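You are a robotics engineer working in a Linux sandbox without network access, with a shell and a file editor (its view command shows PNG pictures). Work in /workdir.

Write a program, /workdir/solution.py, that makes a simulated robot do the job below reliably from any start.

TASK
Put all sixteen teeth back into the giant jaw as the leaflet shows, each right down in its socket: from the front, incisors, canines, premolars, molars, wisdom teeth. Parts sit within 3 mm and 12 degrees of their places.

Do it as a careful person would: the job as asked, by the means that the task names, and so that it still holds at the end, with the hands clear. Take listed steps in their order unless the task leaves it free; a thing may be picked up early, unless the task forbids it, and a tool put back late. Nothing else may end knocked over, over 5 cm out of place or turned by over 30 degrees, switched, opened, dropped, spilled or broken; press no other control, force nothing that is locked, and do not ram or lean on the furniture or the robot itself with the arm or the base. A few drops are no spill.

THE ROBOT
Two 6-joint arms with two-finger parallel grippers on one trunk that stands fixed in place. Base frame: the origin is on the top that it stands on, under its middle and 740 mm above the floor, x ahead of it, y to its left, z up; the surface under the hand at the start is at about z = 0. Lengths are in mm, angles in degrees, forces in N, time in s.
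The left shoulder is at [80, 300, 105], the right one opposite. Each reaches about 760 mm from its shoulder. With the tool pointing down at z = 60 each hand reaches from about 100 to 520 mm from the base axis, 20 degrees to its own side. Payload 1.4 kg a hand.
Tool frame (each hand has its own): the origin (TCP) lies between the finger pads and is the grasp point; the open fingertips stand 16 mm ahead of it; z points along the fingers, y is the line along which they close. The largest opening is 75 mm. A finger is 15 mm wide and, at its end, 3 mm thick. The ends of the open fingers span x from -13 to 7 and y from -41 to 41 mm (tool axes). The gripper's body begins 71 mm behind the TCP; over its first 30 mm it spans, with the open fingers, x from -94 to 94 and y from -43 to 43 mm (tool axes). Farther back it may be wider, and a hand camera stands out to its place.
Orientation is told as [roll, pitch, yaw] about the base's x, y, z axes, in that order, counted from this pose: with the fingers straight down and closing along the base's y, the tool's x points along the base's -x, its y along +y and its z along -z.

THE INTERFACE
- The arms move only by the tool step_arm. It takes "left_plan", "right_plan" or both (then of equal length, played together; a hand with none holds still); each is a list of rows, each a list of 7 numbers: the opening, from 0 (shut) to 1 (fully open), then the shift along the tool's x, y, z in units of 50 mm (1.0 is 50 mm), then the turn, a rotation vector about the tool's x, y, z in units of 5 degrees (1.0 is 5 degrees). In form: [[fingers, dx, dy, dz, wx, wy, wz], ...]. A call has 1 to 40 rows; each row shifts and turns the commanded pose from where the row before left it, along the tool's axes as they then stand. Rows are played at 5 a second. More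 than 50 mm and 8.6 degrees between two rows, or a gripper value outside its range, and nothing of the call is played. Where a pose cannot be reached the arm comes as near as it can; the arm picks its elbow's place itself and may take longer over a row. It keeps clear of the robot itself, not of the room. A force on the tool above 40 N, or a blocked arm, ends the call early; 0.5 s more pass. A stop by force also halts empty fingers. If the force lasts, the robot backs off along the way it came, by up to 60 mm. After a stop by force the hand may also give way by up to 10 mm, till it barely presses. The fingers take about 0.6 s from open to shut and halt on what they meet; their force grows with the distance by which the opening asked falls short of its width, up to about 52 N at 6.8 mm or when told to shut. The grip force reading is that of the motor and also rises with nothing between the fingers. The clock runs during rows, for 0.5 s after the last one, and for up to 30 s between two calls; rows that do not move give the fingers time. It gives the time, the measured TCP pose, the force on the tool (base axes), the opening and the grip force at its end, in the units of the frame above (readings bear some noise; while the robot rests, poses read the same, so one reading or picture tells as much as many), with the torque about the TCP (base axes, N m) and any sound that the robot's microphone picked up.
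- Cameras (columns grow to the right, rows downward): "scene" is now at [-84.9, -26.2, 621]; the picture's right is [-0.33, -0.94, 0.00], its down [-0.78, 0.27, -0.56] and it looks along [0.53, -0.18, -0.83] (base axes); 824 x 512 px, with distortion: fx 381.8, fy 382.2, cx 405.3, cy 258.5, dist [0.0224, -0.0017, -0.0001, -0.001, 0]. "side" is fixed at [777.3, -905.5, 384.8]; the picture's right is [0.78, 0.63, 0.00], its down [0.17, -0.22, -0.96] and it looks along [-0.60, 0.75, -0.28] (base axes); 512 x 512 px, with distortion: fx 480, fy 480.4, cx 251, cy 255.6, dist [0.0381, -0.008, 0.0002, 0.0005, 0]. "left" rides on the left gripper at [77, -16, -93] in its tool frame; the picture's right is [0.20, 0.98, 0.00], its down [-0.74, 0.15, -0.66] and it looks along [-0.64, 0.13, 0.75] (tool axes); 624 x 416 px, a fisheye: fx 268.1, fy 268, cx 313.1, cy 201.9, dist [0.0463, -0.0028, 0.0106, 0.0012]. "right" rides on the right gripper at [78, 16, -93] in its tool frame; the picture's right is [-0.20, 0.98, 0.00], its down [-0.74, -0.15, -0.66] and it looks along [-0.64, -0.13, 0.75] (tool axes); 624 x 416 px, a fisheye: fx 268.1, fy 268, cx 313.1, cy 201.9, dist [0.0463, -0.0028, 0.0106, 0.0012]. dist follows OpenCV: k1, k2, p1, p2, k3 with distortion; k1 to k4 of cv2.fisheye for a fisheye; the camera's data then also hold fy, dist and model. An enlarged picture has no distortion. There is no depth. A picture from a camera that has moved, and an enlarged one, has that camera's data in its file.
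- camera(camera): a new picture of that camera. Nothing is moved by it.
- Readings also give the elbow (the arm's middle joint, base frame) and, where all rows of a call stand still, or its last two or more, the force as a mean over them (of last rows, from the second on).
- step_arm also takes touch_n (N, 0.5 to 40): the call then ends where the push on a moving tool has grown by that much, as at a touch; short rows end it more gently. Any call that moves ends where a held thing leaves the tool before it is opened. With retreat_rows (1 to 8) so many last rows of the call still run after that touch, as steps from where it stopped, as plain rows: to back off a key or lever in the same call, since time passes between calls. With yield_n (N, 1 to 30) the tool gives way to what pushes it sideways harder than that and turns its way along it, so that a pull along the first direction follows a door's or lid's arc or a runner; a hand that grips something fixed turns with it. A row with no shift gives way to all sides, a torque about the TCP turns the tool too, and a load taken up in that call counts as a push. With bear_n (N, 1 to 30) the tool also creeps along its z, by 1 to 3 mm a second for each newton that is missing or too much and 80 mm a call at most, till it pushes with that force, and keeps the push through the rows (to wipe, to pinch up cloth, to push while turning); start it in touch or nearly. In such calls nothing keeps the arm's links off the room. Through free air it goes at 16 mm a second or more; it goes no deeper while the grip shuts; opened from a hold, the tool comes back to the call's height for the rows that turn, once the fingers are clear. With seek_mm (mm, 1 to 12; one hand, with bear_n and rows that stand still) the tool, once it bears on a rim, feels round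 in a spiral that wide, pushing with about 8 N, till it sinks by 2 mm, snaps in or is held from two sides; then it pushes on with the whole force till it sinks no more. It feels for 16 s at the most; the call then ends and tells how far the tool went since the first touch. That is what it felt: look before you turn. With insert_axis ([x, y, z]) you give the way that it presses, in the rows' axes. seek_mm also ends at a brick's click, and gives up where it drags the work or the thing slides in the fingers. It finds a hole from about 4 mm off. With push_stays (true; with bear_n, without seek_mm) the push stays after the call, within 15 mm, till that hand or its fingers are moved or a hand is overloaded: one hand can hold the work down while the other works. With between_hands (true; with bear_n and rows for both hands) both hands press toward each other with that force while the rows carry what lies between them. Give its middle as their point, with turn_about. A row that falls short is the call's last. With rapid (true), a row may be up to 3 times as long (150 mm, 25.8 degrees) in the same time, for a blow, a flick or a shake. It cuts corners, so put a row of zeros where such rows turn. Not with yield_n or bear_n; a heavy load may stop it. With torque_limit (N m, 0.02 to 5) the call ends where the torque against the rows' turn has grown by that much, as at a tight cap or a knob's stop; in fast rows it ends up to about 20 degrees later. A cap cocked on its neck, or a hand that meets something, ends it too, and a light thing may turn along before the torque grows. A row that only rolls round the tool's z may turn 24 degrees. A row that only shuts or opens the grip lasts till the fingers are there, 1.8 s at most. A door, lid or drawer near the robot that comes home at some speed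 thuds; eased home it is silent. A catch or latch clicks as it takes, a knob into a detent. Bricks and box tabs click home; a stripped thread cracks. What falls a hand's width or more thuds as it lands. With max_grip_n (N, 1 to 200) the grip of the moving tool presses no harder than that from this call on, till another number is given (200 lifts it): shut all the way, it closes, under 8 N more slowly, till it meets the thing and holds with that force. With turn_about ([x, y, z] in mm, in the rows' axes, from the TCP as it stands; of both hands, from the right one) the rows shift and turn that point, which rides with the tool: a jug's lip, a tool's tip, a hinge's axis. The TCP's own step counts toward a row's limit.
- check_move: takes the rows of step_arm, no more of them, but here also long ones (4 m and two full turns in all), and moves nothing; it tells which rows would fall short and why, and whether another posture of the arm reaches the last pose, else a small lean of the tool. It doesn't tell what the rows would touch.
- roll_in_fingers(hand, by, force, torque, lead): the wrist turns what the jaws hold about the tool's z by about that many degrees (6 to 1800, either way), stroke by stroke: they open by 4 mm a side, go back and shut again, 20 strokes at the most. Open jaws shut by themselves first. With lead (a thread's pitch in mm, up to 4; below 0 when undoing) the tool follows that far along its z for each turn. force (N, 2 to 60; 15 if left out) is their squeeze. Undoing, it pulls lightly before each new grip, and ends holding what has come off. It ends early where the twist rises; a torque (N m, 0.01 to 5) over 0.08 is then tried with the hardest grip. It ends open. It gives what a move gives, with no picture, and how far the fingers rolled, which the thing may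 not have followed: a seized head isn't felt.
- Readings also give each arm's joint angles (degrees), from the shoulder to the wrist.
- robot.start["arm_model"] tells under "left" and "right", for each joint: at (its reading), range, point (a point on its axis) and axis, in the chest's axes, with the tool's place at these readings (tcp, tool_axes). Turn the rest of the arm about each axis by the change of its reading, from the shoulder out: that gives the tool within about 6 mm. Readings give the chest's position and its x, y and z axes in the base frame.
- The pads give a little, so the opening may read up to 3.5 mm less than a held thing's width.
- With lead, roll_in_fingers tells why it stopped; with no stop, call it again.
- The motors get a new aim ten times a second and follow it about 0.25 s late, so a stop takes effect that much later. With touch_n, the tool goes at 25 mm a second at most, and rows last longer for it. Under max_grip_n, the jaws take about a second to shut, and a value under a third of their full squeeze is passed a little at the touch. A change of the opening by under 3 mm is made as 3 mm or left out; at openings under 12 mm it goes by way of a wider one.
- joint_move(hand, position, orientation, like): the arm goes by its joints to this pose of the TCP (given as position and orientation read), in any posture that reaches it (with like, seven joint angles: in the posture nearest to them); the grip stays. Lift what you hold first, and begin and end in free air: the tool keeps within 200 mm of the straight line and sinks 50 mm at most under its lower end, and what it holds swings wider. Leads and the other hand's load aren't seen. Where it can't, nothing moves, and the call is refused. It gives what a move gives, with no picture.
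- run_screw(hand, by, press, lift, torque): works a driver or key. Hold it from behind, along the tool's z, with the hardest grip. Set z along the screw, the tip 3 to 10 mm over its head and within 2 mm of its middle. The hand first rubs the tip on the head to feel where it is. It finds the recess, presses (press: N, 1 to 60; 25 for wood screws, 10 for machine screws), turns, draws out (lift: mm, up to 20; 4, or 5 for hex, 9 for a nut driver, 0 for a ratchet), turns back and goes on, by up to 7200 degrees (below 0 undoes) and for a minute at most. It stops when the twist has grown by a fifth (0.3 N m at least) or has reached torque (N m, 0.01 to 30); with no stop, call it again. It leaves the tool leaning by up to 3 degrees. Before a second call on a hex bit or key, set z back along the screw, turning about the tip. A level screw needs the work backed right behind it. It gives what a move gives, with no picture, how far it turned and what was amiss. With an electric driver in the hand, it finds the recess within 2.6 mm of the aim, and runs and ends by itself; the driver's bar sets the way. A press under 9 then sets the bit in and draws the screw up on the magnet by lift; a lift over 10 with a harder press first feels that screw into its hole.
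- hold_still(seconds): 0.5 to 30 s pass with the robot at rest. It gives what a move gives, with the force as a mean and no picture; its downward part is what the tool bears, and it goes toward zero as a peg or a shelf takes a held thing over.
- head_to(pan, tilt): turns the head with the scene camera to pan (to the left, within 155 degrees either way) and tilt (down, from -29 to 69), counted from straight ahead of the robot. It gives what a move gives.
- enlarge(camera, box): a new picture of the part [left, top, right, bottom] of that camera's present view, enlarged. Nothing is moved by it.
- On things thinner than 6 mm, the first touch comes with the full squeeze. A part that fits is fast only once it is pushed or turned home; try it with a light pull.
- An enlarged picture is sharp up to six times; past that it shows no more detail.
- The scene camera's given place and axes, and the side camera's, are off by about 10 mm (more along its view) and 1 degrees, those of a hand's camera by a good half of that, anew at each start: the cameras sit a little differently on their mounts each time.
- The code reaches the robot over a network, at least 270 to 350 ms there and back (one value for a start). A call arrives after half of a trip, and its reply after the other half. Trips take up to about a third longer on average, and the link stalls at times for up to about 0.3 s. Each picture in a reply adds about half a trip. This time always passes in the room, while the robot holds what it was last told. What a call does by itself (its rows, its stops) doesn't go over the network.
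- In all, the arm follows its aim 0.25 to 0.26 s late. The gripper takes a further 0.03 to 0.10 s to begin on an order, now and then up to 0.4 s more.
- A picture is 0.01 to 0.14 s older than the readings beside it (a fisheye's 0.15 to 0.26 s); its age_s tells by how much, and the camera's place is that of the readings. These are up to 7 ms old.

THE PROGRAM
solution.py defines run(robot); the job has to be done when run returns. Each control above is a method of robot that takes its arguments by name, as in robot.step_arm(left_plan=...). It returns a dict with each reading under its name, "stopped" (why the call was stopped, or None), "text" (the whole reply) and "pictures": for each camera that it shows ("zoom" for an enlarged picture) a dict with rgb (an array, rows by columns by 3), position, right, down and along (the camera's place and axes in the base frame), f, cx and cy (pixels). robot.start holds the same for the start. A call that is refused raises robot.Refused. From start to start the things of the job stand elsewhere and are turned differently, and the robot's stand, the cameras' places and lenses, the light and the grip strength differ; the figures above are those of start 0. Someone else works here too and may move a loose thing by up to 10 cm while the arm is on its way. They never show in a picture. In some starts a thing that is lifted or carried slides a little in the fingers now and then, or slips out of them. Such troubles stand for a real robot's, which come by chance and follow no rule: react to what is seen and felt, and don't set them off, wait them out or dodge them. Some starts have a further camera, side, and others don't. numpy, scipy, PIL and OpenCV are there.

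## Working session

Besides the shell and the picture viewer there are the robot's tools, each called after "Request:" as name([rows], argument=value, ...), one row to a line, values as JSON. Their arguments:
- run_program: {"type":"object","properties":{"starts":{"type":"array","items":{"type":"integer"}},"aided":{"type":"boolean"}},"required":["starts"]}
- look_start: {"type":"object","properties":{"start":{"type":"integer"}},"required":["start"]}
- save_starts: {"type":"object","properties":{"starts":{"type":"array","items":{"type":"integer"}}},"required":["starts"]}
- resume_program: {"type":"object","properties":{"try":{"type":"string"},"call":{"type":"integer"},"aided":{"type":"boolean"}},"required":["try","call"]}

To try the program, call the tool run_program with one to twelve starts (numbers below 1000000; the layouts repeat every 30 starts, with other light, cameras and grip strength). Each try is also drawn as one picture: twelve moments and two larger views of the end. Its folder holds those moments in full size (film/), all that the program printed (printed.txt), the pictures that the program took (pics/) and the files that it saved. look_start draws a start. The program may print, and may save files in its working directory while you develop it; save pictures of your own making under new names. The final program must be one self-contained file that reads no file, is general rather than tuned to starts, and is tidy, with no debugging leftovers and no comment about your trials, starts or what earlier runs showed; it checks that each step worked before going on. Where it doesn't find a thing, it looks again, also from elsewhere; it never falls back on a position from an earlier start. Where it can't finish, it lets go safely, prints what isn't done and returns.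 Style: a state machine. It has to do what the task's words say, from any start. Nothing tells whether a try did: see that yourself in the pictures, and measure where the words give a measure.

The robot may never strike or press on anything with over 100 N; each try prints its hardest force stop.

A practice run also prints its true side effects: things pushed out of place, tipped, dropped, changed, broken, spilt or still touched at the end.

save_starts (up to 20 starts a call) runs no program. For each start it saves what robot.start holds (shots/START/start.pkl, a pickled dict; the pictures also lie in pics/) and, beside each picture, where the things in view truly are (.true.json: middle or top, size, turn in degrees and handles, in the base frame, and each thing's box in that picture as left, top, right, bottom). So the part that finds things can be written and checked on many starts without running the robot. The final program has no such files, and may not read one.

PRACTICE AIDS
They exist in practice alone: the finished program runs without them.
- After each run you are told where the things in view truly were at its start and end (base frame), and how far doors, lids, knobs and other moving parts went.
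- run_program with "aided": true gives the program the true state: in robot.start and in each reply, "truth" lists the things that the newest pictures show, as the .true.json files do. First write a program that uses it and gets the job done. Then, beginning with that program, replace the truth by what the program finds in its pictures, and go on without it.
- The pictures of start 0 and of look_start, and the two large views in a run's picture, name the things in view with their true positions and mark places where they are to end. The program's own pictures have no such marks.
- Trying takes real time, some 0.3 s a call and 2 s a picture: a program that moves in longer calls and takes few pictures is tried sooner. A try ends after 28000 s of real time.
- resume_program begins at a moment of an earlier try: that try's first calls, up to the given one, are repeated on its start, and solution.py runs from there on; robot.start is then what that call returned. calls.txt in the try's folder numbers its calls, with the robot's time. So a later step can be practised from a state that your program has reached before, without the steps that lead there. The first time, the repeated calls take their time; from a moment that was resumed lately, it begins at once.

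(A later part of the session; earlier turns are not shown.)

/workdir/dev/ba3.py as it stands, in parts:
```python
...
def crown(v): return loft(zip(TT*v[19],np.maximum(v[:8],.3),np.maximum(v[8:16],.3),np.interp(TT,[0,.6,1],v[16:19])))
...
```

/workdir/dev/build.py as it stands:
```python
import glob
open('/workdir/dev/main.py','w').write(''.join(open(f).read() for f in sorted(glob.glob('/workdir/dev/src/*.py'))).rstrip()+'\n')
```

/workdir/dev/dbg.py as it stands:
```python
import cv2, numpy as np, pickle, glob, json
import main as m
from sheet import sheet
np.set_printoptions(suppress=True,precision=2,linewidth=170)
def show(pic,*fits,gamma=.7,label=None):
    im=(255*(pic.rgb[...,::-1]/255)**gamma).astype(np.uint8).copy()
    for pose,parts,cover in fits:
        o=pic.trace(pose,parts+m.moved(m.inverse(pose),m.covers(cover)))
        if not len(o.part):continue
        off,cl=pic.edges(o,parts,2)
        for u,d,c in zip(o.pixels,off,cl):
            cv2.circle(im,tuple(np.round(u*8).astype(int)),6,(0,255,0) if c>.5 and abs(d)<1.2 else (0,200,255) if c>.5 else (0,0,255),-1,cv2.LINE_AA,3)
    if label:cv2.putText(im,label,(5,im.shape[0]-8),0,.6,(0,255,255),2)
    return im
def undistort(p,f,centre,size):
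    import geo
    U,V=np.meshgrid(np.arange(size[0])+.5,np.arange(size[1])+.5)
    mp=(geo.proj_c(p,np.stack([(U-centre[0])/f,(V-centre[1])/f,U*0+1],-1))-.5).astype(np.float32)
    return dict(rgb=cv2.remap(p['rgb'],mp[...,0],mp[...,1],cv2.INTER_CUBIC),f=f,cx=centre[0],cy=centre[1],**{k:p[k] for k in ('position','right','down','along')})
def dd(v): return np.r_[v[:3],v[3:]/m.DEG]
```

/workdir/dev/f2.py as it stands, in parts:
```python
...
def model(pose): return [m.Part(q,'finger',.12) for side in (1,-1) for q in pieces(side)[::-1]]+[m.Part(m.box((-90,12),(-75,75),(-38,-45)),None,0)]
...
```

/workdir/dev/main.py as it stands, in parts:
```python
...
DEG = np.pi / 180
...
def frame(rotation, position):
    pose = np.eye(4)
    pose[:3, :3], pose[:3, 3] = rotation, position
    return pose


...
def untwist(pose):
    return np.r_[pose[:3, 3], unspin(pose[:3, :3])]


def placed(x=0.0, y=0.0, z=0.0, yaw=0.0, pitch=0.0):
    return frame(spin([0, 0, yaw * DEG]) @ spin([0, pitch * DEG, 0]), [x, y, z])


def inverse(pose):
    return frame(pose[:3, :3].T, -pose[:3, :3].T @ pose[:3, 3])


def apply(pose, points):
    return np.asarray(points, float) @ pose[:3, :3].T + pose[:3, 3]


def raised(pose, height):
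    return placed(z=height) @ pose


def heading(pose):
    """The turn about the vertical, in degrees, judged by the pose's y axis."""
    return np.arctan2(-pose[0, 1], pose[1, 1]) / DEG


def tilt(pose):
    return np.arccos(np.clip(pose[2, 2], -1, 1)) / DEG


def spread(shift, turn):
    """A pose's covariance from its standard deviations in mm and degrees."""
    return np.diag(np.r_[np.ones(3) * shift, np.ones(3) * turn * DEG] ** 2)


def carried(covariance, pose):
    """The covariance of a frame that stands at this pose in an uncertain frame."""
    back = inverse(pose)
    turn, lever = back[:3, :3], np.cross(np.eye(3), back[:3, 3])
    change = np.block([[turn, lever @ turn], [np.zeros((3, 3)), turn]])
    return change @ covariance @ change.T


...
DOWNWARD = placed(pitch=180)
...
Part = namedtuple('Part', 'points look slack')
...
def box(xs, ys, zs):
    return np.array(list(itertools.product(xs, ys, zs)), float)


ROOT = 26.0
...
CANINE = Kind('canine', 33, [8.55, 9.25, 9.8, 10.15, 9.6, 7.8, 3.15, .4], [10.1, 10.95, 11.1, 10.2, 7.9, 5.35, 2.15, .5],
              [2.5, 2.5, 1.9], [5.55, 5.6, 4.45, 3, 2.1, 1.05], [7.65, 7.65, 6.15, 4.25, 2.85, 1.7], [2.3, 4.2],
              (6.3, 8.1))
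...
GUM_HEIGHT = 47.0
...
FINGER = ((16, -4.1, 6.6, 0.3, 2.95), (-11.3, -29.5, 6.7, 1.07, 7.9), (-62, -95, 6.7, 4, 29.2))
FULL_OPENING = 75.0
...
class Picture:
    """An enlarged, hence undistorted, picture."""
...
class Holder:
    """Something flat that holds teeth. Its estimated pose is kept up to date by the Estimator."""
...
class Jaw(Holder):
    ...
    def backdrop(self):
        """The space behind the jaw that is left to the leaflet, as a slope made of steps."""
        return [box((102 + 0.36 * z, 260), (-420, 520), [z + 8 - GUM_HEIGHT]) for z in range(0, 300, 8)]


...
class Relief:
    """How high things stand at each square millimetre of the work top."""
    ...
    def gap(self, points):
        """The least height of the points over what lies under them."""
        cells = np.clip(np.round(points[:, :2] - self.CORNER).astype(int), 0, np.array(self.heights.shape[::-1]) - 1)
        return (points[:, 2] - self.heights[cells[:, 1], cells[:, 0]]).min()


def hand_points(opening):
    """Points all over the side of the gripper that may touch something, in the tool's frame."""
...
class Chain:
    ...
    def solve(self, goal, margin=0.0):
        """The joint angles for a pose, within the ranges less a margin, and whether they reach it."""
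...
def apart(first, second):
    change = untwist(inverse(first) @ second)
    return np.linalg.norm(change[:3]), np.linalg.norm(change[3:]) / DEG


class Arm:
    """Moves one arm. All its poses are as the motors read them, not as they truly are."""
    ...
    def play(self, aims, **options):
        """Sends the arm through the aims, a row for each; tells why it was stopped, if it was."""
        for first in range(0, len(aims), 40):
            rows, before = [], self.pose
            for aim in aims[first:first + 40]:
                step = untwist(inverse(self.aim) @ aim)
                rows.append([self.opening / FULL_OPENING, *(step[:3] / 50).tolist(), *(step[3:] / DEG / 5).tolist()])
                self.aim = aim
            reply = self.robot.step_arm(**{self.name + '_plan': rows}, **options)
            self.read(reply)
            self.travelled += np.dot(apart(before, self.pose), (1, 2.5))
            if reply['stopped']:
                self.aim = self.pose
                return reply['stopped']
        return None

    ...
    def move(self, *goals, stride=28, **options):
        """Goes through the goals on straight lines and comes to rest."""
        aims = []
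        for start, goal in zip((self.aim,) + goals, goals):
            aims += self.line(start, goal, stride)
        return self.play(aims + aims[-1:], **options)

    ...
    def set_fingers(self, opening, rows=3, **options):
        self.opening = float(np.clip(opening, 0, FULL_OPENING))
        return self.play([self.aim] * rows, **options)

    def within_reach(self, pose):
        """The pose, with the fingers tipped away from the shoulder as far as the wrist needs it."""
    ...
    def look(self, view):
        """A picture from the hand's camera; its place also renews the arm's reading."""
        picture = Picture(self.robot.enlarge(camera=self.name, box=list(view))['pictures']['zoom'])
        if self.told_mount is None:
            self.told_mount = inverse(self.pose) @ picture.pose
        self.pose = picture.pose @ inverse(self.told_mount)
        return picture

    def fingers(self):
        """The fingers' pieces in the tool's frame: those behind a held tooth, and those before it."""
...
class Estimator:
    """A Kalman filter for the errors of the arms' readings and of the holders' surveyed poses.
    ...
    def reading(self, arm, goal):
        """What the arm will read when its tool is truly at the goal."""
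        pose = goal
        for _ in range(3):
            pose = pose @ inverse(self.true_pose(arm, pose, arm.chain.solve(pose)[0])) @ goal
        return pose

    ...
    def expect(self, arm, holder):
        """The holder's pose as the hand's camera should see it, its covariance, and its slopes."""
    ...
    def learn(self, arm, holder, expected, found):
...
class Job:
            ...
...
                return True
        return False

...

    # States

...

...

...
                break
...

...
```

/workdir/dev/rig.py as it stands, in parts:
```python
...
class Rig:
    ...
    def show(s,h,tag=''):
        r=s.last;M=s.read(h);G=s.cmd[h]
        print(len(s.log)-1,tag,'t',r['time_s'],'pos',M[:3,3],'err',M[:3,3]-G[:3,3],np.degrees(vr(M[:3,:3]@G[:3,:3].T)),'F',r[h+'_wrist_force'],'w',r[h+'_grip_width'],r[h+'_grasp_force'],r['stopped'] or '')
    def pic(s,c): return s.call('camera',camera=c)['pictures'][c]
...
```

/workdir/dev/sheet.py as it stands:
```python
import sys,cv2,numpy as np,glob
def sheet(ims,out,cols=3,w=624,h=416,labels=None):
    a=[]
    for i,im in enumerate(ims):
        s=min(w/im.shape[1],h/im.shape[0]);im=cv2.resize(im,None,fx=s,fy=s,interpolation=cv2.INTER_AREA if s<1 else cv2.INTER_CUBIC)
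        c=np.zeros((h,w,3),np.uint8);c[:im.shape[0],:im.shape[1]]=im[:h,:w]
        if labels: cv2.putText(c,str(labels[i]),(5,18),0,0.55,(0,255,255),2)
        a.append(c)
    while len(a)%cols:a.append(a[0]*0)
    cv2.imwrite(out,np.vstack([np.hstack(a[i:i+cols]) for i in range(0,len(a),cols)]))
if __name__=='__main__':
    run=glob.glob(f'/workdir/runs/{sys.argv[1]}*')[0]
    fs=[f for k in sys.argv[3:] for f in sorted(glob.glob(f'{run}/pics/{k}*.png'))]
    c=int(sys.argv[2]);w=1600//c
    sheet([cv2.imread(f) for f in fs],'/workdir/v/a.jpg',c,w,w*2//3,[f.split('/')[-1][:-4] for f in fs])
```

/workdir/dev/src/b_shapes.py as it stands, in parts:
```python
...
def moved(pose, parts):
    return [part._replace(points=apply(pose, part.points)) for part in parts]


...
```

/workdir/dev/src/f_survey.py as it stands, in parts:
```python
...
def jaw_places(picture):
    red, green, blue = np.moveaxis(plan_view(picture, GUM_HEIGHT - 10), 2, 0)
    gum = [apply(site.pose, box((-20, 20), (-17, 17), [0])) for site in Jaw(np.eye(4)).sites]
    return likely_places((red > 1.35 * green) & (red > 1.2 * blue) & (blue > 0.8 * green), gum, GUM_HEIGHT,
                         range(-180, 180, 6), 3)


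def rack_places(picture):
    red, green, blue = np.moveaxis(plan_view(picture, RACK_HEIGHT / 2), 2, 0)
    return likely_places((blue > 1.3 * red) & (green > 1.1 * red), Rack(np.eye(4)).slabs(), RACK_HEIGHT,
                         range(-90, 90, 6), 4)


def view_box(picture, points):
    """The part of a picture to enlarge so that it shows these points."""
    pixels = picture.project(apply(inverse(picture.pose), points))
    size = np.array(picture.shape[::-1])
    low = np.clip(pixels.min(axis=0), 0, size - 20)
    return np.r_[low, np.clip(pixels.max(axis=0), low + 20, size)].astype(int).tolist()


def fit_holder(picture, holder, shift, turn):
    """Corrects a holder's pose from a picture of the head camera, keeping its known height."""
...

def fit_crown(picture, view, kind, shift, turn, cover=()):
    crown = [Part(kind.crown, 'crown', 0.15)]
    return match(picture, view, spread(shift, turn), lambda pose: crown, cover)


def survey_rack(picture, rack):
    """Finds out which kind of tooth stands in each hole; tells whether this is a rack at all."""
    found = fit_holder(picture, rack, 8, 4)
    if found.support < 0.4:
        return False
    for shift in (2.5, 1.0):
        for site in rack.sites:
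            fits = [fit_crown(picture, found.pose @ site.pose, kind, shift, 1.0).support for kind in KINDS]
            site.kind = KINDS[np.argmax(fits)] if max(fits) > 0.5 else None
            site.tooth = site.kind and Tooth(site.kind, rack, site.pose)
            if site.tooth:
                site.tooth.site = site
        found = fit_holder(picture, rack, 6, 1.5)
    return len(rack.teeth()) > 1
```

View /workdir/v/a.jpg

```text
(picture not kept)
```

```bash
cd /workdir/dev; ls src; sed -i 's/all(apart(pose, other)\[0\] > 100 for other in chosen)/all(apart(pose, other)[0] > 130 for other in chosen)/' src/f_survey.py
cat > src/g_plan.py <<'EOF'
# ---------------------------------------------------------------------------------------- planning

TIP_GAP = 2.0
SPARE_OPENING = 16.0
RELEASE_OPENING = 9.0
USUAL_LEANS = (-10, -15, -5, 0, -20)

# One carry: the arm, the tool's pose in the tooth's frame, and the site that the tooth goes to.
Hop = namedtuple('Hop', 'arm grip site')


def grip_pose(turn, lean):
    """The tool's pose in a tooth's frame, with the fingertips just over the foot of the crown."""
    pose = placed(yaw=turn, pitch=lean) @ DOWNWARD
    pad = apply(pose, [0, 0, 12])
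    lowest = apply(pose, box(FINGER[0][1:3], [0], [FINGER[0][0]]))[:, 2].min()
    return placed(-pad[0], -pad[1], TIP_GAP - lowest) @ pose


def grip_width(kind, grip):
    return np.ptp(kind.crown @ grip[:3, 1])


def in_base(thing):
    return thing.holder.pose @ thing.pose


def relief_of(jaw, holders, without=None):
    slabs = [apply(jaw.pose, step) for step in jaw.backdrop()]
    for holder in holders:
        slabs += [apply(holder.pose, slab) for slab in holder.slabs()]
        for tooth in holder.teeth():
            if tooth is not without:
                rings = tooth.kind.rings
                steps = map(np.vstack, zip(rings, rings[1:])) if tooth.site else (tooth.kind.crown, tooth.kind.root)
                slabs += [apply(in_base(tooth), step) for step in steps]
    return Relief(slabs)


def takes(site, kind):
    """Whether a tooth of this kind stands upright in the site."""
    play = np.subtract(site.kind.hole, kind.hole)
    return play.min() >= 0 and play.max() < 2.4


class Planner:
    """Finds the hand and grip for a carry, and a stop on the way where no hand reaches both ends."""

    def __init__(self, estimator, arms, relief, tooth):
        self.estimator, self.arms, self.relief, self.tooth = estimator, arms, relief, tooth
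        self.known = {}

    def fits(self, arm, tool, opening):
        if np.linalg.norm(tool[:2, 3] - arm.chain.points[0, :2]) > 560:
            return False
        if self.relief.gap(apply(tool, hand_points(opening))) < 0.5:
            return False
        return all(arm.chain.solve(pose, margin=-8)[1] and arm.chain.solve(self.estimator.reading(arm, pose), margin=2)[1]
                   for pose in (raised(tool, ROOT + 8), tool))

    def allows(self, place, arm, style):
        if (place, arm, style) not in self.known:
            grip = grip_pose(*style)
            opening = grip_width(self.tooth.kind, grip) + (SPARE_OPENING if place is self.tooth else RELEASE_OPENING)
            self.known[place, arm, style] = self.fits(arm, in_base(place) @ grip, opening)
        return self.known[place, arm, style]

    def hop(self, start, end, styles):
        for style, arm in itertools.product(styles, self.arms):
            if self.allows(start, arm, style) and self.allows(end, arm, style):
                return Hop(arm, grip_pose(*style), end)
        return None

    def first_hop(self, socket, stops):
        usual = [(turn, lean) for lean in USUAL_LEANS for turn in (0, 180)]
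        direct = self.hop(self.tooth, socket, usual)
        if direct:
            return direct
        for stop in stops:
            first = self.hop(self.tooth, stop, usual)
            if first and self.hop(stop, socket, usual):
                return first
        return None


EOF
cat > src/h_job.py <<'EOF'
# ----------------------------------------------------------------------------------------- the job

WIDE_VIEW = (158, 5, 468, 315)
FINGER_VIEW = (183, 45, 443, 305)
PARKING = {'left': placed(150, 480, 150, 40) @ DOWNWARD, 'right': placed(150, -500, 150, -45) @ DOWNWARD}
GRIP_FORCE = 25
TOUCH = 6
HEADROOM = 12.0


class Trouble(Exception):
    """A step cannot be done as things stand."""


class Job:
    """The state machine: each state is a method that does one step, checks it and names the next."""

    def __init__(self, robot):
        self.robot = robot
        self.arms = [Arm(robot, 'right'), Arm(robot, 'left')]
        self.parked = set()
        self.jaw, self.racks, self.estimator = None, [], None
        self.table = Holder(np.eye(4))
        self.tooth = self.hop = self.held = None

    def run(self):
        state = self.survey
        while state:
            try:
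                state = state()
            except Trouble as trouble:
                print('Stopped:', trouble)
                state = None if state == self.finish else self.finish

    # Helpers

    def holders(self):
        return [self.jaw, *self.racks, self.table]

    def relief(self, without=None):
        return relief_of(self.jaw, self.holders(), without)

    def park(self, arm):
        if arm not in self.parked:
            lift = max(PARKING[arm.name][2, 3] - arm.pose[2, 3], 0)
            arm.move(arm.within_reach(raised(arm.aim, lift)), PARKING[arm.name])
            self.parked.add(arm)

    def travel(self, arm, goal, carrying=False):
        """Takes the tool over all teeth to a true pose."""
        for other in self.arms:
            if other is not arm:
                self.park(other)
        self.parked.discard(arm)
        start = self.estimator.tool(arm)
        lowest = apply(self.held, [0, 0, -ROOT]) if carrying else np.array([0, 0, 18.0])
        ends = apply(start, lowest), apply(goal, lowest)
        path = np.linspace(*ends, 60)[:, None] + box(*[np.linspace(-40, 40, 17)] * 2, [0])
        path[..., 2] = 0
        relief = relief_of(self.jaw, self.holders(), self.tooth if carrying else None)
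        height = min(-relief.gap(path.reshape(-1, 3)), GUM_HEIGHT + CANINE.height) + HEADROOM
        poses = [raised(pose, max(height - end[2], 0)) for pose, end in zip((start, goal), ends)] + [goal]
        stopped = arm.move(*[arm.within_reach(self.estimator.reading(arm, pose)) for pose in poses])
        return not stopped

    def glide(self, arm, goal, **options):
        return arm.glide(self.estimator.reading(arm, goal), **options)

    def hand_parts(self, arm, carrying=False):
        """The fingers and what they hold, in the camera's frame."""
        behind, before = arm.fingers()
        return moved(inverse(arm.mount), behind + (moved(self.held, self.tooth.parts()) if carrying else []) + before)

    def locate(self, arm, picture, holder, carrying=False, without=None):
        """Corrects the arm's estimate by what the picture shows of a holder; tells by how much."""
        expected = self.estimator.expect(arm, holder)
        before = inverse(holder.pose) @ self.estimator.tool(arm)
        found = match(picture, *expected[:2], lambda view: holder.parts(view, without), self.hand_parts(arm, carrying))
        if found.support < 0.5 or found.found.sum() < 40:
            return None
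        self.estimator.learn(arm, holder, expected, found)
        return apart(before, inverse(holder.pose) @ self.estimator.tool(arm))[0]

    def camera(self, arm):
        return self.estimator.tool(arm) @ arm.mount

    def see_standing(self, arm, picture, tooth, shift, turn):
        """Renews the pose of a tooth in a site; tells whether it was there."""
        view = inverse(self.camera(arm)) @ tooth.holder.pose
        own = view @ tooth.pose
        others = [other for other in tooth.holder.teeth() if other is not tooth
                  and np.linalg.norm(apply(view, other.pose[:3, 3])) < np.linalg.norm(own[:3, 3])]
        cover = [Part(apply(view @ other.pose, other.kind.crown), None, 0) for other in others] + self.hand_parts(arm)
        found = fit_crown(picture, own, tooth.kind, shift, turn, cover)
        if found.support < 0.55 or found.found.sum() < 12:
            return False
        tooth.pose = inverse(view) @ found.pose
        return True

    def see_held(self, arm, picture):
        """Renews the pose of the tooth in the fingers; tells whether it was there."""
        behind, before = arm.fingers()
        view, parts = inverse(arm.mount) @ self.held, self.tooth.parts()
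        for shift, turn in ((1.2, 2.5), (4, 10)):
            found = match(picture, view, carried(spread(shift, turn), placed(z=-6)), lambda pose: parts,
                          moved(inverse(arm.mount), before))
            if found.support > 0.6:
                self.held = arm.mount @ found.pose
                return True
        return False

    def grip_holds(self, arm):
        return -4.5 < arm.width - grip_width(self.tooth.kind, inverse(self.held)) < 2.5

    # States

    def survey(self):
        """Finds the jaw, the racks and the teeth with the head camera."""
        for arm in self.arms:
            self.park(arm)
        pan, dip = self.robot.start['head pan, tilt']
        for head in ((pan, dip), (-15, 58), (10, 58), (-40, 58)):
            self.robot.head_to(pan=head[0], tilt=head[1])
            scene = Picture(self.robot.camera(camera='scene')['pictures']['scene'])

            def enlarged(holder):
                corners = apply(holder.pose, box((-120, 120), (-125, 125), [0]))
                return Picture(self.robot.enlarge(camera='scene', box=view_box(scene, corners))['pictures']['zoom'])

            for jaw in map(Jaw, jaw_places(scene)):
                if not self.jaw and fit_holder(enlarged(jaw), jaw, 8, 4).support > 0.5:
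                    self.jaw = jaw
            for rack in map(Rack, rack_places(scene)):
                fresh = all(apart(rack.pose, other.pose)[0] > 130 for other in self.racks)
                if fresh and sum(len(other.teeth()) for other in self.racks) < 16 and survey_rack(enlarged(rack), rack):
                    self.racks.append(rack)
            if self.jaw and sum(len(rack.teeth()) for rack in self.racks) >= 16:
                break
        if not self.jaw or not self.racks:
            raise Trouble('the jaw or the racks were not found')
        self.estimator = Estimator(self.arms, [self.jaw, *self.racks])
        return self.calibrate

    def calibrate(self):
        """Finds where each camera sits on its hand, then how far each arm's readings are off."""
        for arm in self.arms:
            arm.set_fingers(FULL_OPENING)
            picture = arm.look(FINGER_VIEW)
            told = inverse(arm.told_mount)
            found = match(picture, told, carried(spread(5.5, 0.4), told), lambda view: sum(arm.fingers(), []))
            if found.support < 0.55:
                raise Trouble(f'the {arm.name} fingers were not recognised')
            arm.mount = inverse(found.pose)
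        for arm in self.arms[::-1]:
            for holder in [self.jaw, *self.racks]:
                bearing = arm.chain.bearing(holder.pose[:3, 3]) / DEG
                if np.linalg.norm(holder.pose[:2, 3] - arm.chain.points[0, :2]) < 400:
                    for swing in (0, -50, 50):
                        self.travel(arm, placed(*holder.pose[:2, 3], 125, bearing + swing, -10) @ DOWNWARD)
                        self.locate(arm, arm.look(WIDE_VIEW), holder)
        return self.choose

    def choose(self):
        """Takes the frontmost empty socket and finds a tooth and a way for it."""
        socket = next((site for site in self.jaw.sites if not site.tooth), None)
        if not socket:
            return self.finish
        goal = in_base(socket)
        teeth = [tooth for rack in self.racks for tooth in rack.teeth() if tooth.kind is socket.kind]

        def effort(tooth):
            side = apply(inverse(self.jaw.pose), in_base(tooth)[:3, 3])[1] * socket.pose[1, 3]
            return side < 0, apart(in_base(tooth), goal)[0]

        for tooth in sorted(teeth, key=effort):
            stops = [site for rack in self.racks for site in rack.sites
                     if site.kind and not site.tooth and takes(site, tooth.kind)]
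            stops.sort(key=lambda site: (site.kind is not tooth.kind, apart(in_base(site), goal)[0]))
            self.hop = Planner(self.estimator, self.arms, self.relief(tooth), tooth).first_hop(socket, stops)
            if self.hop:
                self.tooth = tooth
                return self.approach
        raise Trouble(f'no way to fetch a {socket.kind.name}')

    def approach(self):
        """Brings the open fingers down round the crown."""
        arm, grip, _ = self.hop
        tooth = self.tooth
        arm.opening = grip_width(tooth.kind, grip) + SPARE_OPENING
        self.travel(arm, raised(in_base(tooth) @ grip, tooth.kind.height + 6))
        for height in (12, 0):
            picture = arm.look(WIDE_VIEW)
            self.locate(arm, picture, tooth.holder)
            if not self.see_standing(arm, picture, tooth, np.array([1, 1, 0.5]), np.array([1, 1, 3])):
                raise Trouble('tooth not seen')
            upright = placed(*in_base(tooth)[:2, 3], in_base(tooth.site)[2, 3], heading(in_base(tooth)))
            self.glide(arm, raised(upright @ grip, height), touch_n=TOUCH, tries=0 if height else 3)
        return self.grasp

    def grasp(self):
        """Shuts the fingers and draws the root straight out."""
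        arm, tooth = self.hop.arm, self.tooth
        arm.set_fingers(0, rows=7, max_grip_n=GRIP_FORCE)
        tool = self.estimator.tool(arm)
        self.held = inverse(tool) @ in_base(tooth)
        self.held[1, 3] -= apply(self.held, [0, 0, tooth.kind.waist])[1]
        if not self.grip_holds(arm):
            raise Trouble('grip failed')
        tooth.site.tooth = None
        self.glide(arm, raised(tool, ROOT + 6), tries=0)
        if not self.grip_holds(arm) or not self.see_held(arm, arm.look(WIDE_VIEW)):
            raise Trouble('lost at lift')
        return self.carry

    def over_site(self, height):
        """The tool's pose at which the held tooth stands so high over its seat."""
        return raised(in_base(self.hop.site), height) @ inverse(self.held)

    def carry(self):
        arm, _, site = self.hop
        tallest = max([0] + [tooth.kind.height for tooth in site.holder.teeth()
                             if apart(tooth.pose, site.pose)[0] < 45])
        self.travel(arm, self.over_site(ROOT + tallest + HEADROOM), carrying=True)
        if not self.grip_holds(arm):
            raise Trouble('lost on the way')
        return self.align

    def align(self):
        """Brings the root's tip just over the mouth of the site."""
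        arm, _, site = self.hop
        for _ in range(5):
            picture = arm.look(WIDE_VIEW)
            if not self.see_held(arm, picture):
                raise Trouble('not seen in the hand')
            located = self.locate(arm, picture, site.holder, carrying=True) is not None
            off = inverse(in_base(site)) @ self.estimator.tool(arm) @ self.held
            if located and off[2, 3] < ROOT + 8 and np.linalg.norm(off[:2, 3]) < 2 and tilt(off) < 2.5:
                return self.insert
            if np.linalg.norm(off[:2, 3]) > 3:
                self.glide(arm, self.over_site(off[2, 3]), tries=0)
            self.glide(arm, self.over_site(ROOT + 4), touch_n=TOUCH, tries=0, reach=12)
        raise Trouble('could not align')

    def insert(self):
        """Lowers the tooth to its seat and lets go."""
        arm, _, site = self.hop
        tooth = self.tooth
        self.glide(arm, self.over_site(13), touch_n=TOUCH, tolerance=0.5, reach=6)
        self.glide(arm, self.over_site(0.5), touch_n=TOUCH, tries=1, reach=6)
        off = inverse(in_base(site)) @ self.estimator.tool(arm) @ self.held
        if off[2, 3] > 14:
            raise Trouble('did not go in')
        arm.set_fingers(arm.width + RELEASE_OPENING + 1, rows=4)
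        tooth.holder, tooth.site, tooth.pose, site.tooth = site.holder, site, site.pose, tooth
        self.glide(arm, raised(self.estimator.tool(arm), tooth.kind.height + 4), tries=0, reach=12)
        return self.check

    def check(self):
        """Sees whether the tooth sits right down."""
        arm, tooth = self.hop.arm, self.tooth
        picture = arm.look(WIDE_VIEW)
        self.locate(arm, picture, tooth.holder, without=tooth)
        seen = self.see_standing(arm, picture, tooth, np.array([0.7, 0.7, 4]), np.array([1.5, 1.5, 3]))
        return self.choose

    def finish(self):
        for arm in self.arms:
            self.park(arm)
        return None


def run(robot):
    Job(robot).run()
EOF
python build.py
cat > wrap.py <<'EOF'
"""dev wrapper: logs every call and every fit"""
import sys,os,time,pickle,traceback
from dbg import *
G={'n':0,'last':None,'truth':None,'job':None,'fit':0,'t':0}
LOG=[]
class Tap:
    def __init__(s,r): s._r=r;s.start=r.start;s.Refused=r.Refused;G['truth']=r.start.get('truth');LOG.append(('start',{},r.start))
    def __getattr__(s,name):
        f=getattr(s._r,name)
        def call(**k):
            r=f(**k);G['n']+=1
            if r.get('truth'):G['truth']=r['truth']
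            if r.get('time_s'):G['t']=r['time_s']
            r2=dict(r);r2['pictures']={c:dict(p,rgb=cv2.imencode('.jpg',p['rgb'],[cv2.IMWRITE_JPEG_QUALITY,97,cv2.IMWRITE_JPEG_SAMPLING_FACTOR,cv2.IMWRITE_JPEG_SAMPLING_FACTOR_444])[1]) for c,p in (r.get('pictures') or {}).items()}
            LOG.append((name,k,r2))
            return r
        return call
def P(*a): print(f"[{G['n']:4d} {G['t']:6.1f}]",*a,flush=True)
def truth_near(p):
    if not G['truth']:return ''
    t=min(G['truth'],key=lambda t:np.linalg.norm(np.array(t['centre'])-p))
    return f"TRUE {t['name'][:5]} {t['centre']} yaw {t['yaw']} tilt {t['tilt']} foot {t['foot_top_z'][0]}"
def install():
    os.makedirs('ov',exist_ok=True)
    om=m.match;cur={}
    def match(picture,pose,cov,model,cover=()):
        t=time.process_time();r=om(picture,pose,cov,model,cover)
        who=sys._getframe(1).f_code.co_name
        if who=='fit_crown':who=sys._getframe(2).f_code.co_name
        if who=='<listcomp>' or who=='survey_rack':
            return r
        P(f'   {who}: sup {r.support:.2f} n {int(r.seen.sum())} d',dd(m.untwist(m.inverse(pose)@r.pose)),'sd',dd(np.sqrt(np.diag(cov))).round(1),'->',dd(np.sqrt(np.diag(r.covariance))).round(1),f'{time.process_time()-t:.1f}s')
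        if cur.get('pic') is not picture:cur.update(pic=picture,fits=[],n=G['n'])
        cur['fits'].append((r.pose,model(r.pose),list(cover)))
        cv2.imwrite(f"ov/{cur['n']:04d}.jpg",show(picture,*cur['fits'],label=f"{cur['n']} {who} {r.support:.2f}"),[cv2.IMWRITE_JPEG_QUALITY,88])
        LOG.append(('match',dict(n=cur['n'],who=who,pose=pose,cov=cov,parts=[(p.points.astype(np.float32),p.look,p.slack) for p in model(pose)],cover=[p.points.astype(np.float32) for p in cover]),dict(pose=r.pose,support=r.support)))
        return r
    m.match=match
    op=m.Arm.play
    def play(s,aims,**k):
        r=op(s,aims,**k);rep=[e for e in LOG if e[0]=='step_arm'][-1][2]
        if VERB or r:P('      play',s.name[0],len(aims),'pos',s.pose[:3,3].round(1),'lag',(s.pose[:3,3]-aims[-1][:3,3]).round(1),'F',rep[s.name+'_wrist_force'],'w',s.width,rep[s.name+'_grasp_force'],('STOP '+r[:110]) if r else '')
        snd=[l for l in rep['text'].split('\n') if 'sound' in l or 'heard' in l]
        if snd:P('SOUND',snd)
        return r
    m.Arm.play=play
    og=m.Arm.glide
    def glide(s,goal,**k):
        n=G['n'];r=og(s,goal,**k);P('    glide',G['n']-n,'calls, off',(s.pose[:3,3]-goal[:3,3]).round(1),round(m.apart(s.pose,goal)[1],1),'STOP' if r else '');return r
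    m.Arm.glide=glide
    import inspect
    src=inspect.getsource(m.Job);names=[n for n in vars(m.Job) if f'    def {n}(' in src[src.index('# States'):] and len(inspect.signature(getattr(m.Job,n)).parameters)==1]
    for n in names:
        def mk(n,f):
            def g(s):
                G['job']=s;t=time.process_time();r=f(s);x=''
                if n=='survey':
                    x=str([(h.pose[:3,3].round(1).tolist(),round(m.heading(h.pose),1),[t.kind.name[:3] for t in h.teeth()]) for h in [s.jaw]+s.racks])
                elif n=='calibrate': x=str([(h.pose[:3,3].round(1).tolist(),round(m.heading(h.pose),1)) for h in [s.jaw]+s.racks])+str([(s.estimator.state[s.estimator.slots[a]][:6]/m.DEG).round(1) for a in s.arms])
                elif n=='choose' and s.hop and r.__name__!='finish':
                    x=f"=========== {s.tooth.kind.name} {m.in_base(s.tooth)[:3,3].round()} -> {m.in_base(s.hop.site)[:3,3].round()} {s.hop.arm.name} turn {m.heading(s.hop.grip):.0f} lean {180-m.tilt(s.hop.grip):.0f}"
                elif n in('grasp','align','insert') and s.held is not None and s.hop:
                    w=s.estimator.tool(s.hop.arm)@s.held
                    x=f"held vs plan {dd(m.untwist(s.hop.grip@s.held))} w {s.hop.arm.width} "+truth_near(w[:3,3])
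                    if n=='align':x+=f" off {dd(m.untwist(m.inverse(m.in_base(s.hop.site))@w))}"
                elif n=='check' and s.tooth and s.tooth.site:
                    x=f"seat {dd(m.untwist(m.inverse(s.tooth.site.pose)@s.tooth.pose))} "+truth_near(m.in_base(s.tooth)[:3,3])
                P(n,'->',getattr(r,'__name__',r),f'{time.process_time()-t:.1f}s',x);return r
            g.__name__=n;return g
        setattr(m.Job,n,mk(n,getattr(m.Job,n)))
VERB=True
def run(robot,hook=None):
    install();t=time.time()
    try:
        if hook:hook(m)
        m.run(Tap(robot))
    except Exception: traceback.print_exc(file=sys.stdout)
    finally:
        pickle.dump(LOG,open('log.pkl','wb'));P('END real',round(time.time()-t))
EOF
cat > ../solution.py <<'EOF'
import sys; sys.path.insert(0,'/workdir/dev')
import wrap
def hook(m):
    o=m.Job.check
    def check(s):
        r=o(s)
        return s.finish if len(s.jaw.teeth())>=3 else r
    m.Job.check=check
def run(robot): wrap.run(robot,hook)
EOF
cat > ov.py <<'EOF'
import sys,glob,cv2
from sheet import sheet
run=glob.glob(f'/workdir/runs/{sys.argv[1]}*')[0];c=int(sys.argv[2]);fs=sorted(glob.glob(run+'/ov/*.jpg'));sel=[]
for a in sys.argv[3:]:
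    lo,hi=(a.split('-')+[a])[:2];sel+=[f for f in fs if int(lo)<=int(f[-8:-4])<=int(hi)]
w=min(824,1872//c);sheet([cv2.imread(f) for f in sel[:20]],'/workdir/v/a.jpg',c,w,min(w,624))
EOF
python -c "import main"
```

```text
a_geometry.py
b_shapes.py
c_vision.py
d_things.py
e_arm.py
f_survey.py
```

Request:
run_program(starts=[0], aided=true)

```text
start 0: the program ran to its end; ended at 101 s after 46 calls; force stops 0; side effects: gj incisor2 is still touched; picture: runs/008_start0/film.png
truly, at the start (base frame, mm): premolar tooth middle [287.0, 196.0, 32.0], turned -90.0 degrees; incisor tooth middle [287.0, 140.0, 34.0], turned -90.0 degrees; molar tooth middle [287.0, 84.0, 31.0], turned -90.0 degrees; canine tooth middle [287.0, 28.0, 37.0], turned -90.0 degrees; molar tooth middle [353.0, 196.0, 31.0], turned -90.0 degrees; wisdom tooth middle [353.0, 140.0, 30.0], turned -90.0 degrees; incisor tooth middle [353.0, 84.0, 34.0], turned -90.0 degrees; premolar tooth middle [353.0, 28.0, 32.0], turned -90.0 degrees; incisor tooth middle [287.0, -348.0, 34.0], turned -90.0 degrees; molar tooth middle [287.0, -404.0, 31.0], turned -90.0 degrees; premolar tooth middle [287.0, -460.0, 32.0], turned -90.0 degrees; incisor tooth middle [287.0, -516.0, 34.0], turned -90.0 degrees; wisdom tooth middle [353.0, -348.0, 30.0], turned -90.0 degrees; premolar tooth middle [353.0, -404.0, 32.0], turned -90.0 degrees; canine tooth middle [353.0, -460.0, 37.0], turned -90.0 degrees; molar tooth middle [353.0, -516.0, 31.0], turned -90.0 degrees
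truly, at the end (base frame, mm): premolar tooth middle [287.0, 196.0, 32.0], turned -90.0 degrees; incisor tooth middle [287.0, 140.0, 34.0], turned -90.0 degrees; molar tooth middle [287.0, 84.0, 31.0], turned -90.0 degrees; canine tooth middle [287.0, 28.0, 37.0], turned -90.0 degrees; molar tooth middle [353.0, 196.0, 31.0], turned -90.0 degrees; wisdom tooth middle [353.0, 140.0, 30.0], turned -90.0 degrees; incisor tooth middle [353.0, 84.0, 34.0], turned -90.0 degrees; premolar tooth middle [353.0, 28.0, 32.0], turned -90.0 degrees; incisor tooth middle [158.0, -496.0, 131.0], turned 136.0 degrees; molar tooth middle [287.0, -404.0, 31.0], turned -90.0 degrees; premolar tooth middle [287.0, -460.0, 32.0], turned -90.0 degrees; incisor tooth middle [287.0, -516.0, 34.0], turned -90.0 degrees; wisdom tooth middle [353.0, -348.0, 30.0], turned -90.0 degrees; premolar tooth middle [353.0, -404.0, 32.0], turned -90.0 degrees; canine tooth middle [353.0, -460.0, 37.0], turned -90.0 degrees; molar tooth middle [353.0, -516.0, 31.0], turned -90.0 degrees
.5] w 33.4 0.0 
[  32   75.0]    locate: sup 0.97 n 286 d [-0.21 -0.7   0.07  0.    0.01  0.12] sd [2.1 1.8 1.5 0.4 0.4 0.3] -> [0.2 0.2 0.4 0.3 0.2 0.1] 0.1s
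[  32   75.0]    see_standing: sup 0.97 n 51 d [ 0.07  0.02  0.05 -0.   -0.05  0.42] sd [1.  1.  0.5 1.  1.  3. ] -> [0.4 0.2 0.4 0.8 0.9 2.1] 0.1s
[  33   77.2]       play r 3 pos [ 287.  -355.4   82.2] lag [ 0.1 -1.5  1.4] F [0.0, -0.4, 0.9] w 33.4 0.0 
[  34   78.8]       play r 4 pos [ 287.1 -355.3   74.4] lag [ 0.5 -1.2  1.7] F [-0.3, 0.0, 0.3] w 33.4 0.0 
[  35   80.2]       play r 3 pos [ 286.2 -354.3   66.7] lag [-0.1 -0.3  2. ] F [-0.3, -1.7, -0.2] w 33.4 0.2 
[  35   80.2]     glide 3 calls, off [-0.5  1.   0.3] 0.2 
[  36   80.2]    locate: sup 0.93 n 302 d [-0.55  0.21 -0.29  0.01  0.04  0.04] sd [0.6 0.5 0.7 0.3 0.3 0.2] -> [0.2 0.2 0.4 0.2 0.2 0.1] 0.1s
[  36   80.2]    see_standing: sup 0.83 n 58 d [ 0.05  0.01  0.06  0.01 -0.04  0.33] sd [1.  1.  0.5 1.  1.  3. ] -> [0.4 0.2 0.4 0.7 1.  2.2] 0.1s
[  37   82.4]       play r 3 pos [ 286.3 -354.8   60.1] lag [ 0.4 -0.6  1.7] F [0.2, 0.7, 0.1] w 33.4 0.0 
[  38   83.8]       play r 3 pos [ 285.2 -355.1   54.2] lag [-0.6 -0.6  1.8] F [-0.4, -0.6, 0.3] w 33.4 0.1 
[  39   85.1]       play r 2 pos [ 285.8 -355.    53.8] lag [-0.9 -0.4  1.5] F [-0.8, 0.5, 0.0] w 33.4 0.1 
[  39   85.1]     glide 3 calls, off [-0.4  0.2 -0.3] 0.2 
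[  39   85.1] approach -> grasp 0.6s 
[  40   88.1]       play r 7 pos [ 286.  -355.1   52.8] lag [-0.7 -0.5  0.5] F [-0.5, -0.1, 0.3] w 16.0 25.6 
[  41   89.8]       play r 4 pos [ 286.3 -355.    57.7] lag [-0.4 -0.4 -2.6] F [0.2, -0.5, -0.5] w 16.0 25.3 
[  42   91.5]       play r 4 pos [ 286.7 -355.    69.2] lag [ 0.3 -0.3 -1.9] F [2.4, -0.4, 0.0] w 16.0 25.8 
[  43   93.0]       play r 3 pos [ 286.1 -354.8   76.4] lag [ 0.5 -0.1 -2.4] F [-0.4, 0.0, -0.4] w 16.0 25.6 
[  44   94.6]       play r 4 pos [ 285.5 -354.8   85.5] lag [ 0.1  0.2 -1.7] F [0.4, -0.1, -0.7] w 16.0 25.8 
[  44   94.6]     glide 4 calls, off [-0.3  0.3  0.7] 0.1 
[  45   94.6]    see_held: sup 0.50 n 70 d [ 0.03 -0.4  -0.54  0.73 -0.56  0.56] sd [1.2 1.2 1.2 2.5 2.5 2.5] -> [0.7 0.2 0.8 0.5 0.7 2.1] 0.1s
[  45   94.6]    see_held: sup 0.52 n 71 d [-3.02 -0.19 -3.77  1.51 -1.88 -0.4 ] sd [ 4.1  4.1  4.  10.  10.  10. ] -> [1.6 0.3 1.6 0.6 0.9 3.9] 0.1s
Stopped: lost at lift
[  46  101.1]       play r 25 pos [ 151.6 -500.3  149.7] lag [ 1.6 -0.3 -0.3] F [-0.2, 0.2, -0.3] w 16.0 25.9 
[  46  101.1] finish -> None 0.0s 
[  46  101.1] END real 80
```

```bash
cd /workdir/dev; grep -v ' play ' ../runs/008*/printed.txt | cut -c1-400; python ov.py 008 4 0-100
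```

```text
[   5    7.9]    fit_holder: sup 0.99 n 427 d [ 3.8  -1.67  1.71  0.51 -0.2  -0.78] sd [8.  8.  8.  1.2 1.2 4. ] -> [0.2 0.1 0.3 0.1 0.1 0. ] 0.2s
[   6    7.9]    fit_holder: sup 0.93 n 338 d [ 3.6  -3.59  0.21 -0.07 -1.26 -1.15] sd [8.  8.  8.  1.2 1.2 4. ] -> [0.9 0.7 1.5 0.6 0.6 0.4] 0.1s
[   6    7.9]    fit_holder: sup 0.90 n 685 d [-2.12 -2.36  4.43  0.51 -0.13  0.39] sd [6.  6.  6.  1.2 1.2 1.5] -> [0.4 0.2 0.6 0.2 0.2 0.1] 0.2s
[   6    7.9]    fit_holder: sup 0.90 n 685 d [-3.1  -1.17  4.43  0.51 -0.13  0.  ] sd [6.  6.  6.  1.2 1.2 1.5] -> [0.4 0.2 0.6 0.2 0.2 0.1] 0.2s
[   7    7.9]    fit_holder: sup 0.86 n 387 d [ 4.58 -1.44 -1.41  0.42 -0.2   5.14] sd [8.  8.  8.  1.2 1.2 4. ] -> [1.4 1.2 2.2 0.5 0.6 0.3] 0.2s
[   7    7.9]    fit_holder: sup 0.84 n 789 d [ 0.95 -0.93 -0.68  0.51 -0.11  0.07] sd [6.  6.  6.  1.2 1.2 1.5] -> [0.5 0.5 0.7 0.1 0.2 0.1] 0.2s
[   7    7.9]    fit_holder: sup 0.84 n 789 d [ 0.48 -0.46 -0.69  0.5  -0.11 -0.  ] sd [6.  6.  6.  1.2 1.2 1.5] -> [0.5 0.5 0.7 0.1 0.2 0.1] 0.2s
[   7    7.9] survey -> calibrate 9.3s [([303.0, -150.0, 47.0], np.float64(-0.8), []), ([328.7, 123.3, 33.0], np.float64(-0.8), ['can', 'mol', 'inc', 'pre', 'pre', 'inc', 'wis', 'mol']), ([317.9, -421.4, 33.0], np.float64(-0.8), ['inc', 'pre', 'mol', 'inc', 'mol', 'can', 'pre', 'wis'])]
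[   9   20.1]    calibrate: sup 0.76 n 273 d [-2.44 -0.01 -8.59 -0.62 -0.11  0.28] sd [5.5 5.6 5.5 0.4 0.4 0.4] -> [0.1 0.1 0.2 0.2 0.2 0.3] 0.1s
[  11   22.2]    calibrate: sup 0.70 n 285 d [ 2.62 -4.64 -1.16 -0.27  0.14  0.19] sd [5.5 5.6 5.5 0.4 0.4 0.4] -> [0.1 0.1 0.2 0.2 0.2 0.3] 0.1s
[  13   27.4]    locate: sup 0.91 n 720 d [ -9.73 -15.     1.99  -0.54  -0.52   2.92] sd [22.1 21.4 14.   2.8  3.4  3.3] -> [0.1 0.1 0.2 0.1 0.2 0.1] 0.3s
[  15   31.4]    locate: sup 0.97 n 643 d [0.11 1.24 0.32 0.13 0.25 0.15] sd [2.4 2.6 1.  0.9 0.8 0.3] -> [0.1 0.1 0.2 0.2 0.2 0.1] 0.2s
[  17   36.8]    locate: sup 0.97 n 753 d [0.65 1.13 0.09 0.01 0.17 0.18] sd [2.  2.  1.1 0.6 0.7 0.3] -> [0.1 0.1 0.2 0.1 0.2 0.1] 0.3s
[  20   46.1]    locate: sup 0.98 n 585 d [ 8.69  1.72  2.2  -1.08 -2.15  0.03] sd [17.7 16.7 12.7  2.8  3.4  3.3] -> [0.  0.  0.1 0.  0.1 0. ] 0.2s
[  22   50.0]    locate: sup 0.97 n 619 d [ 2.4  -0.1   0.02 -0.06 -0.77 -0.27] sd [2.5 2.3 0.9 0.8 0.9 0.3] -> [0.  0.  0.1 0.  0.1 0. ] 0.3s
[  24   55.5]    locate: sup 0.95 n 578 d [ 1.13 -0.71  0.34 -0.02 -0.11  0.24] sd [1.8 1.8 1.1 0.5 0.5 0.3] -> [0.  0.  0.1 0.1 0.1 0. ] 0.2s
[  26   61.2]    locate: sup 0.89 n 763 d [ 3.97 -0.79 -0.84 -0.42  0.5  -0.22] sd [8.1 8.2 1.9 0.6 0.6 1.6] -> [0.1 0.1 0.2 0.1 0.2 0.1] 0.3s
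[  28   65.0]    locate: sup 0.91 n 654 d [ 1.07  0.64 -0.37 -0.17 -0.14  0.09] sd [1.4 1.4 0.9 0.4 0.4 0.3] -> [0.1 0.1 0.2 0.1 0.2 0.1] 0.2s
[  30   70.4]    locate: sup 0.90 n 768 d [0.31 0.7  0.13 0.08 0.11 0.3 ] sd [1.6 1.6 1.1 0.4 0.4 0.3] -> [0.1 0.1 0.2 0.1 0.2 0.1] 0.3s
[  30   70.4] calibrate -> choose 3.8s [([296.3, -160.7, 47.3], np.float64(-0.7)), ([321.2, 110.9, 33.0], np.float64(-0.2)), ([314.1, -432.4, 32.8], np.float64(-0.9))][array([-1.1, -0.3,  0.7,  0.6, -2.5, -0.7]), array([-0.1,  0.7, -0.4, -0.1, -0.1, -2. ])]
[  30   70.4] choose -> approach 0.0s =========== incisor [ 282. -348.   33.] -> [ 218. -170.   47.] right turn 180 lean 10
[  32   75.0]    locate: sup 0.97 n 286 d [-0.21 -0.7   0.07  0.    0.01  0.12] sd [2.1 1.8 1.5 0.4 0.4 0.3] -> [0.2 0.2 0.4 0.3 0.2 0.1] 0.1s
[  32   75.0]    see_standing: sup 0.97 n 51 d [ 0.07  0.02  0.05 -0.   -0.05  0.42] sd [1.  1.  0.5 1.  1.  3. ] -> [0.4 0.2 0.4 0.8 0.9 2.1] 0.1s
[  35   80.2]     glide 3 calls, off [-0.5  1.   0.3] 0.2 
[  36   80.2]    locate: sup 0.93 n 302 d [-0.55  0.21 -0.29  0.01  0.04  0.04] sd [0.6 0.5 0.7 0.3 0.3 0.2] -> [0.2 0.2 0.4 0.2 0.2 0.1] 0.1s
[  36   80.2]    see_standing: sup 0.83 n 58 d [ 0.05  0.01  0.06  0.01 -0.04  0.33] sd [1.  1.  0.5 1.  1.  3. ] -> [0.4 0.2 0.4 0.7 1.  2.2] 0.1s
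[  39   85.1]     glide 3 calls, off [-0.4  0.2 -0.3] 0.2 
[  39   85.1] approach -> grasp 0.6s 
[  44   94.6]     glide 4 calls, off [-0.3  0.3  0.7] 0.1 
[  45   94.6]    see_held: sup 0.50 n 70 d [ 0.03 -0.4  -0.54  0.73 -0.56  0.56] sd [1.2 1.2 1.2 2.5 2.5 2.5] -> [0.7 0.2 0.8 0.5 0.7 2.1] 0.1s
[  45   94.6]    see_held: sup 0.52 n 71 d [-3.02 -0.19 -3.77  1.51 -1.88 -0.4 ] sd [ 4.1  4.1  4.  10.  10.  10. ] -> [1.6 0.3 1.6 0.6 0.9 3.9] 0.1s
Stopped: lost at lift
[  46  101.1] finish -> None 0.0s 
[  46  101.1] END real 80
```

View /workdir/v/a.jpg

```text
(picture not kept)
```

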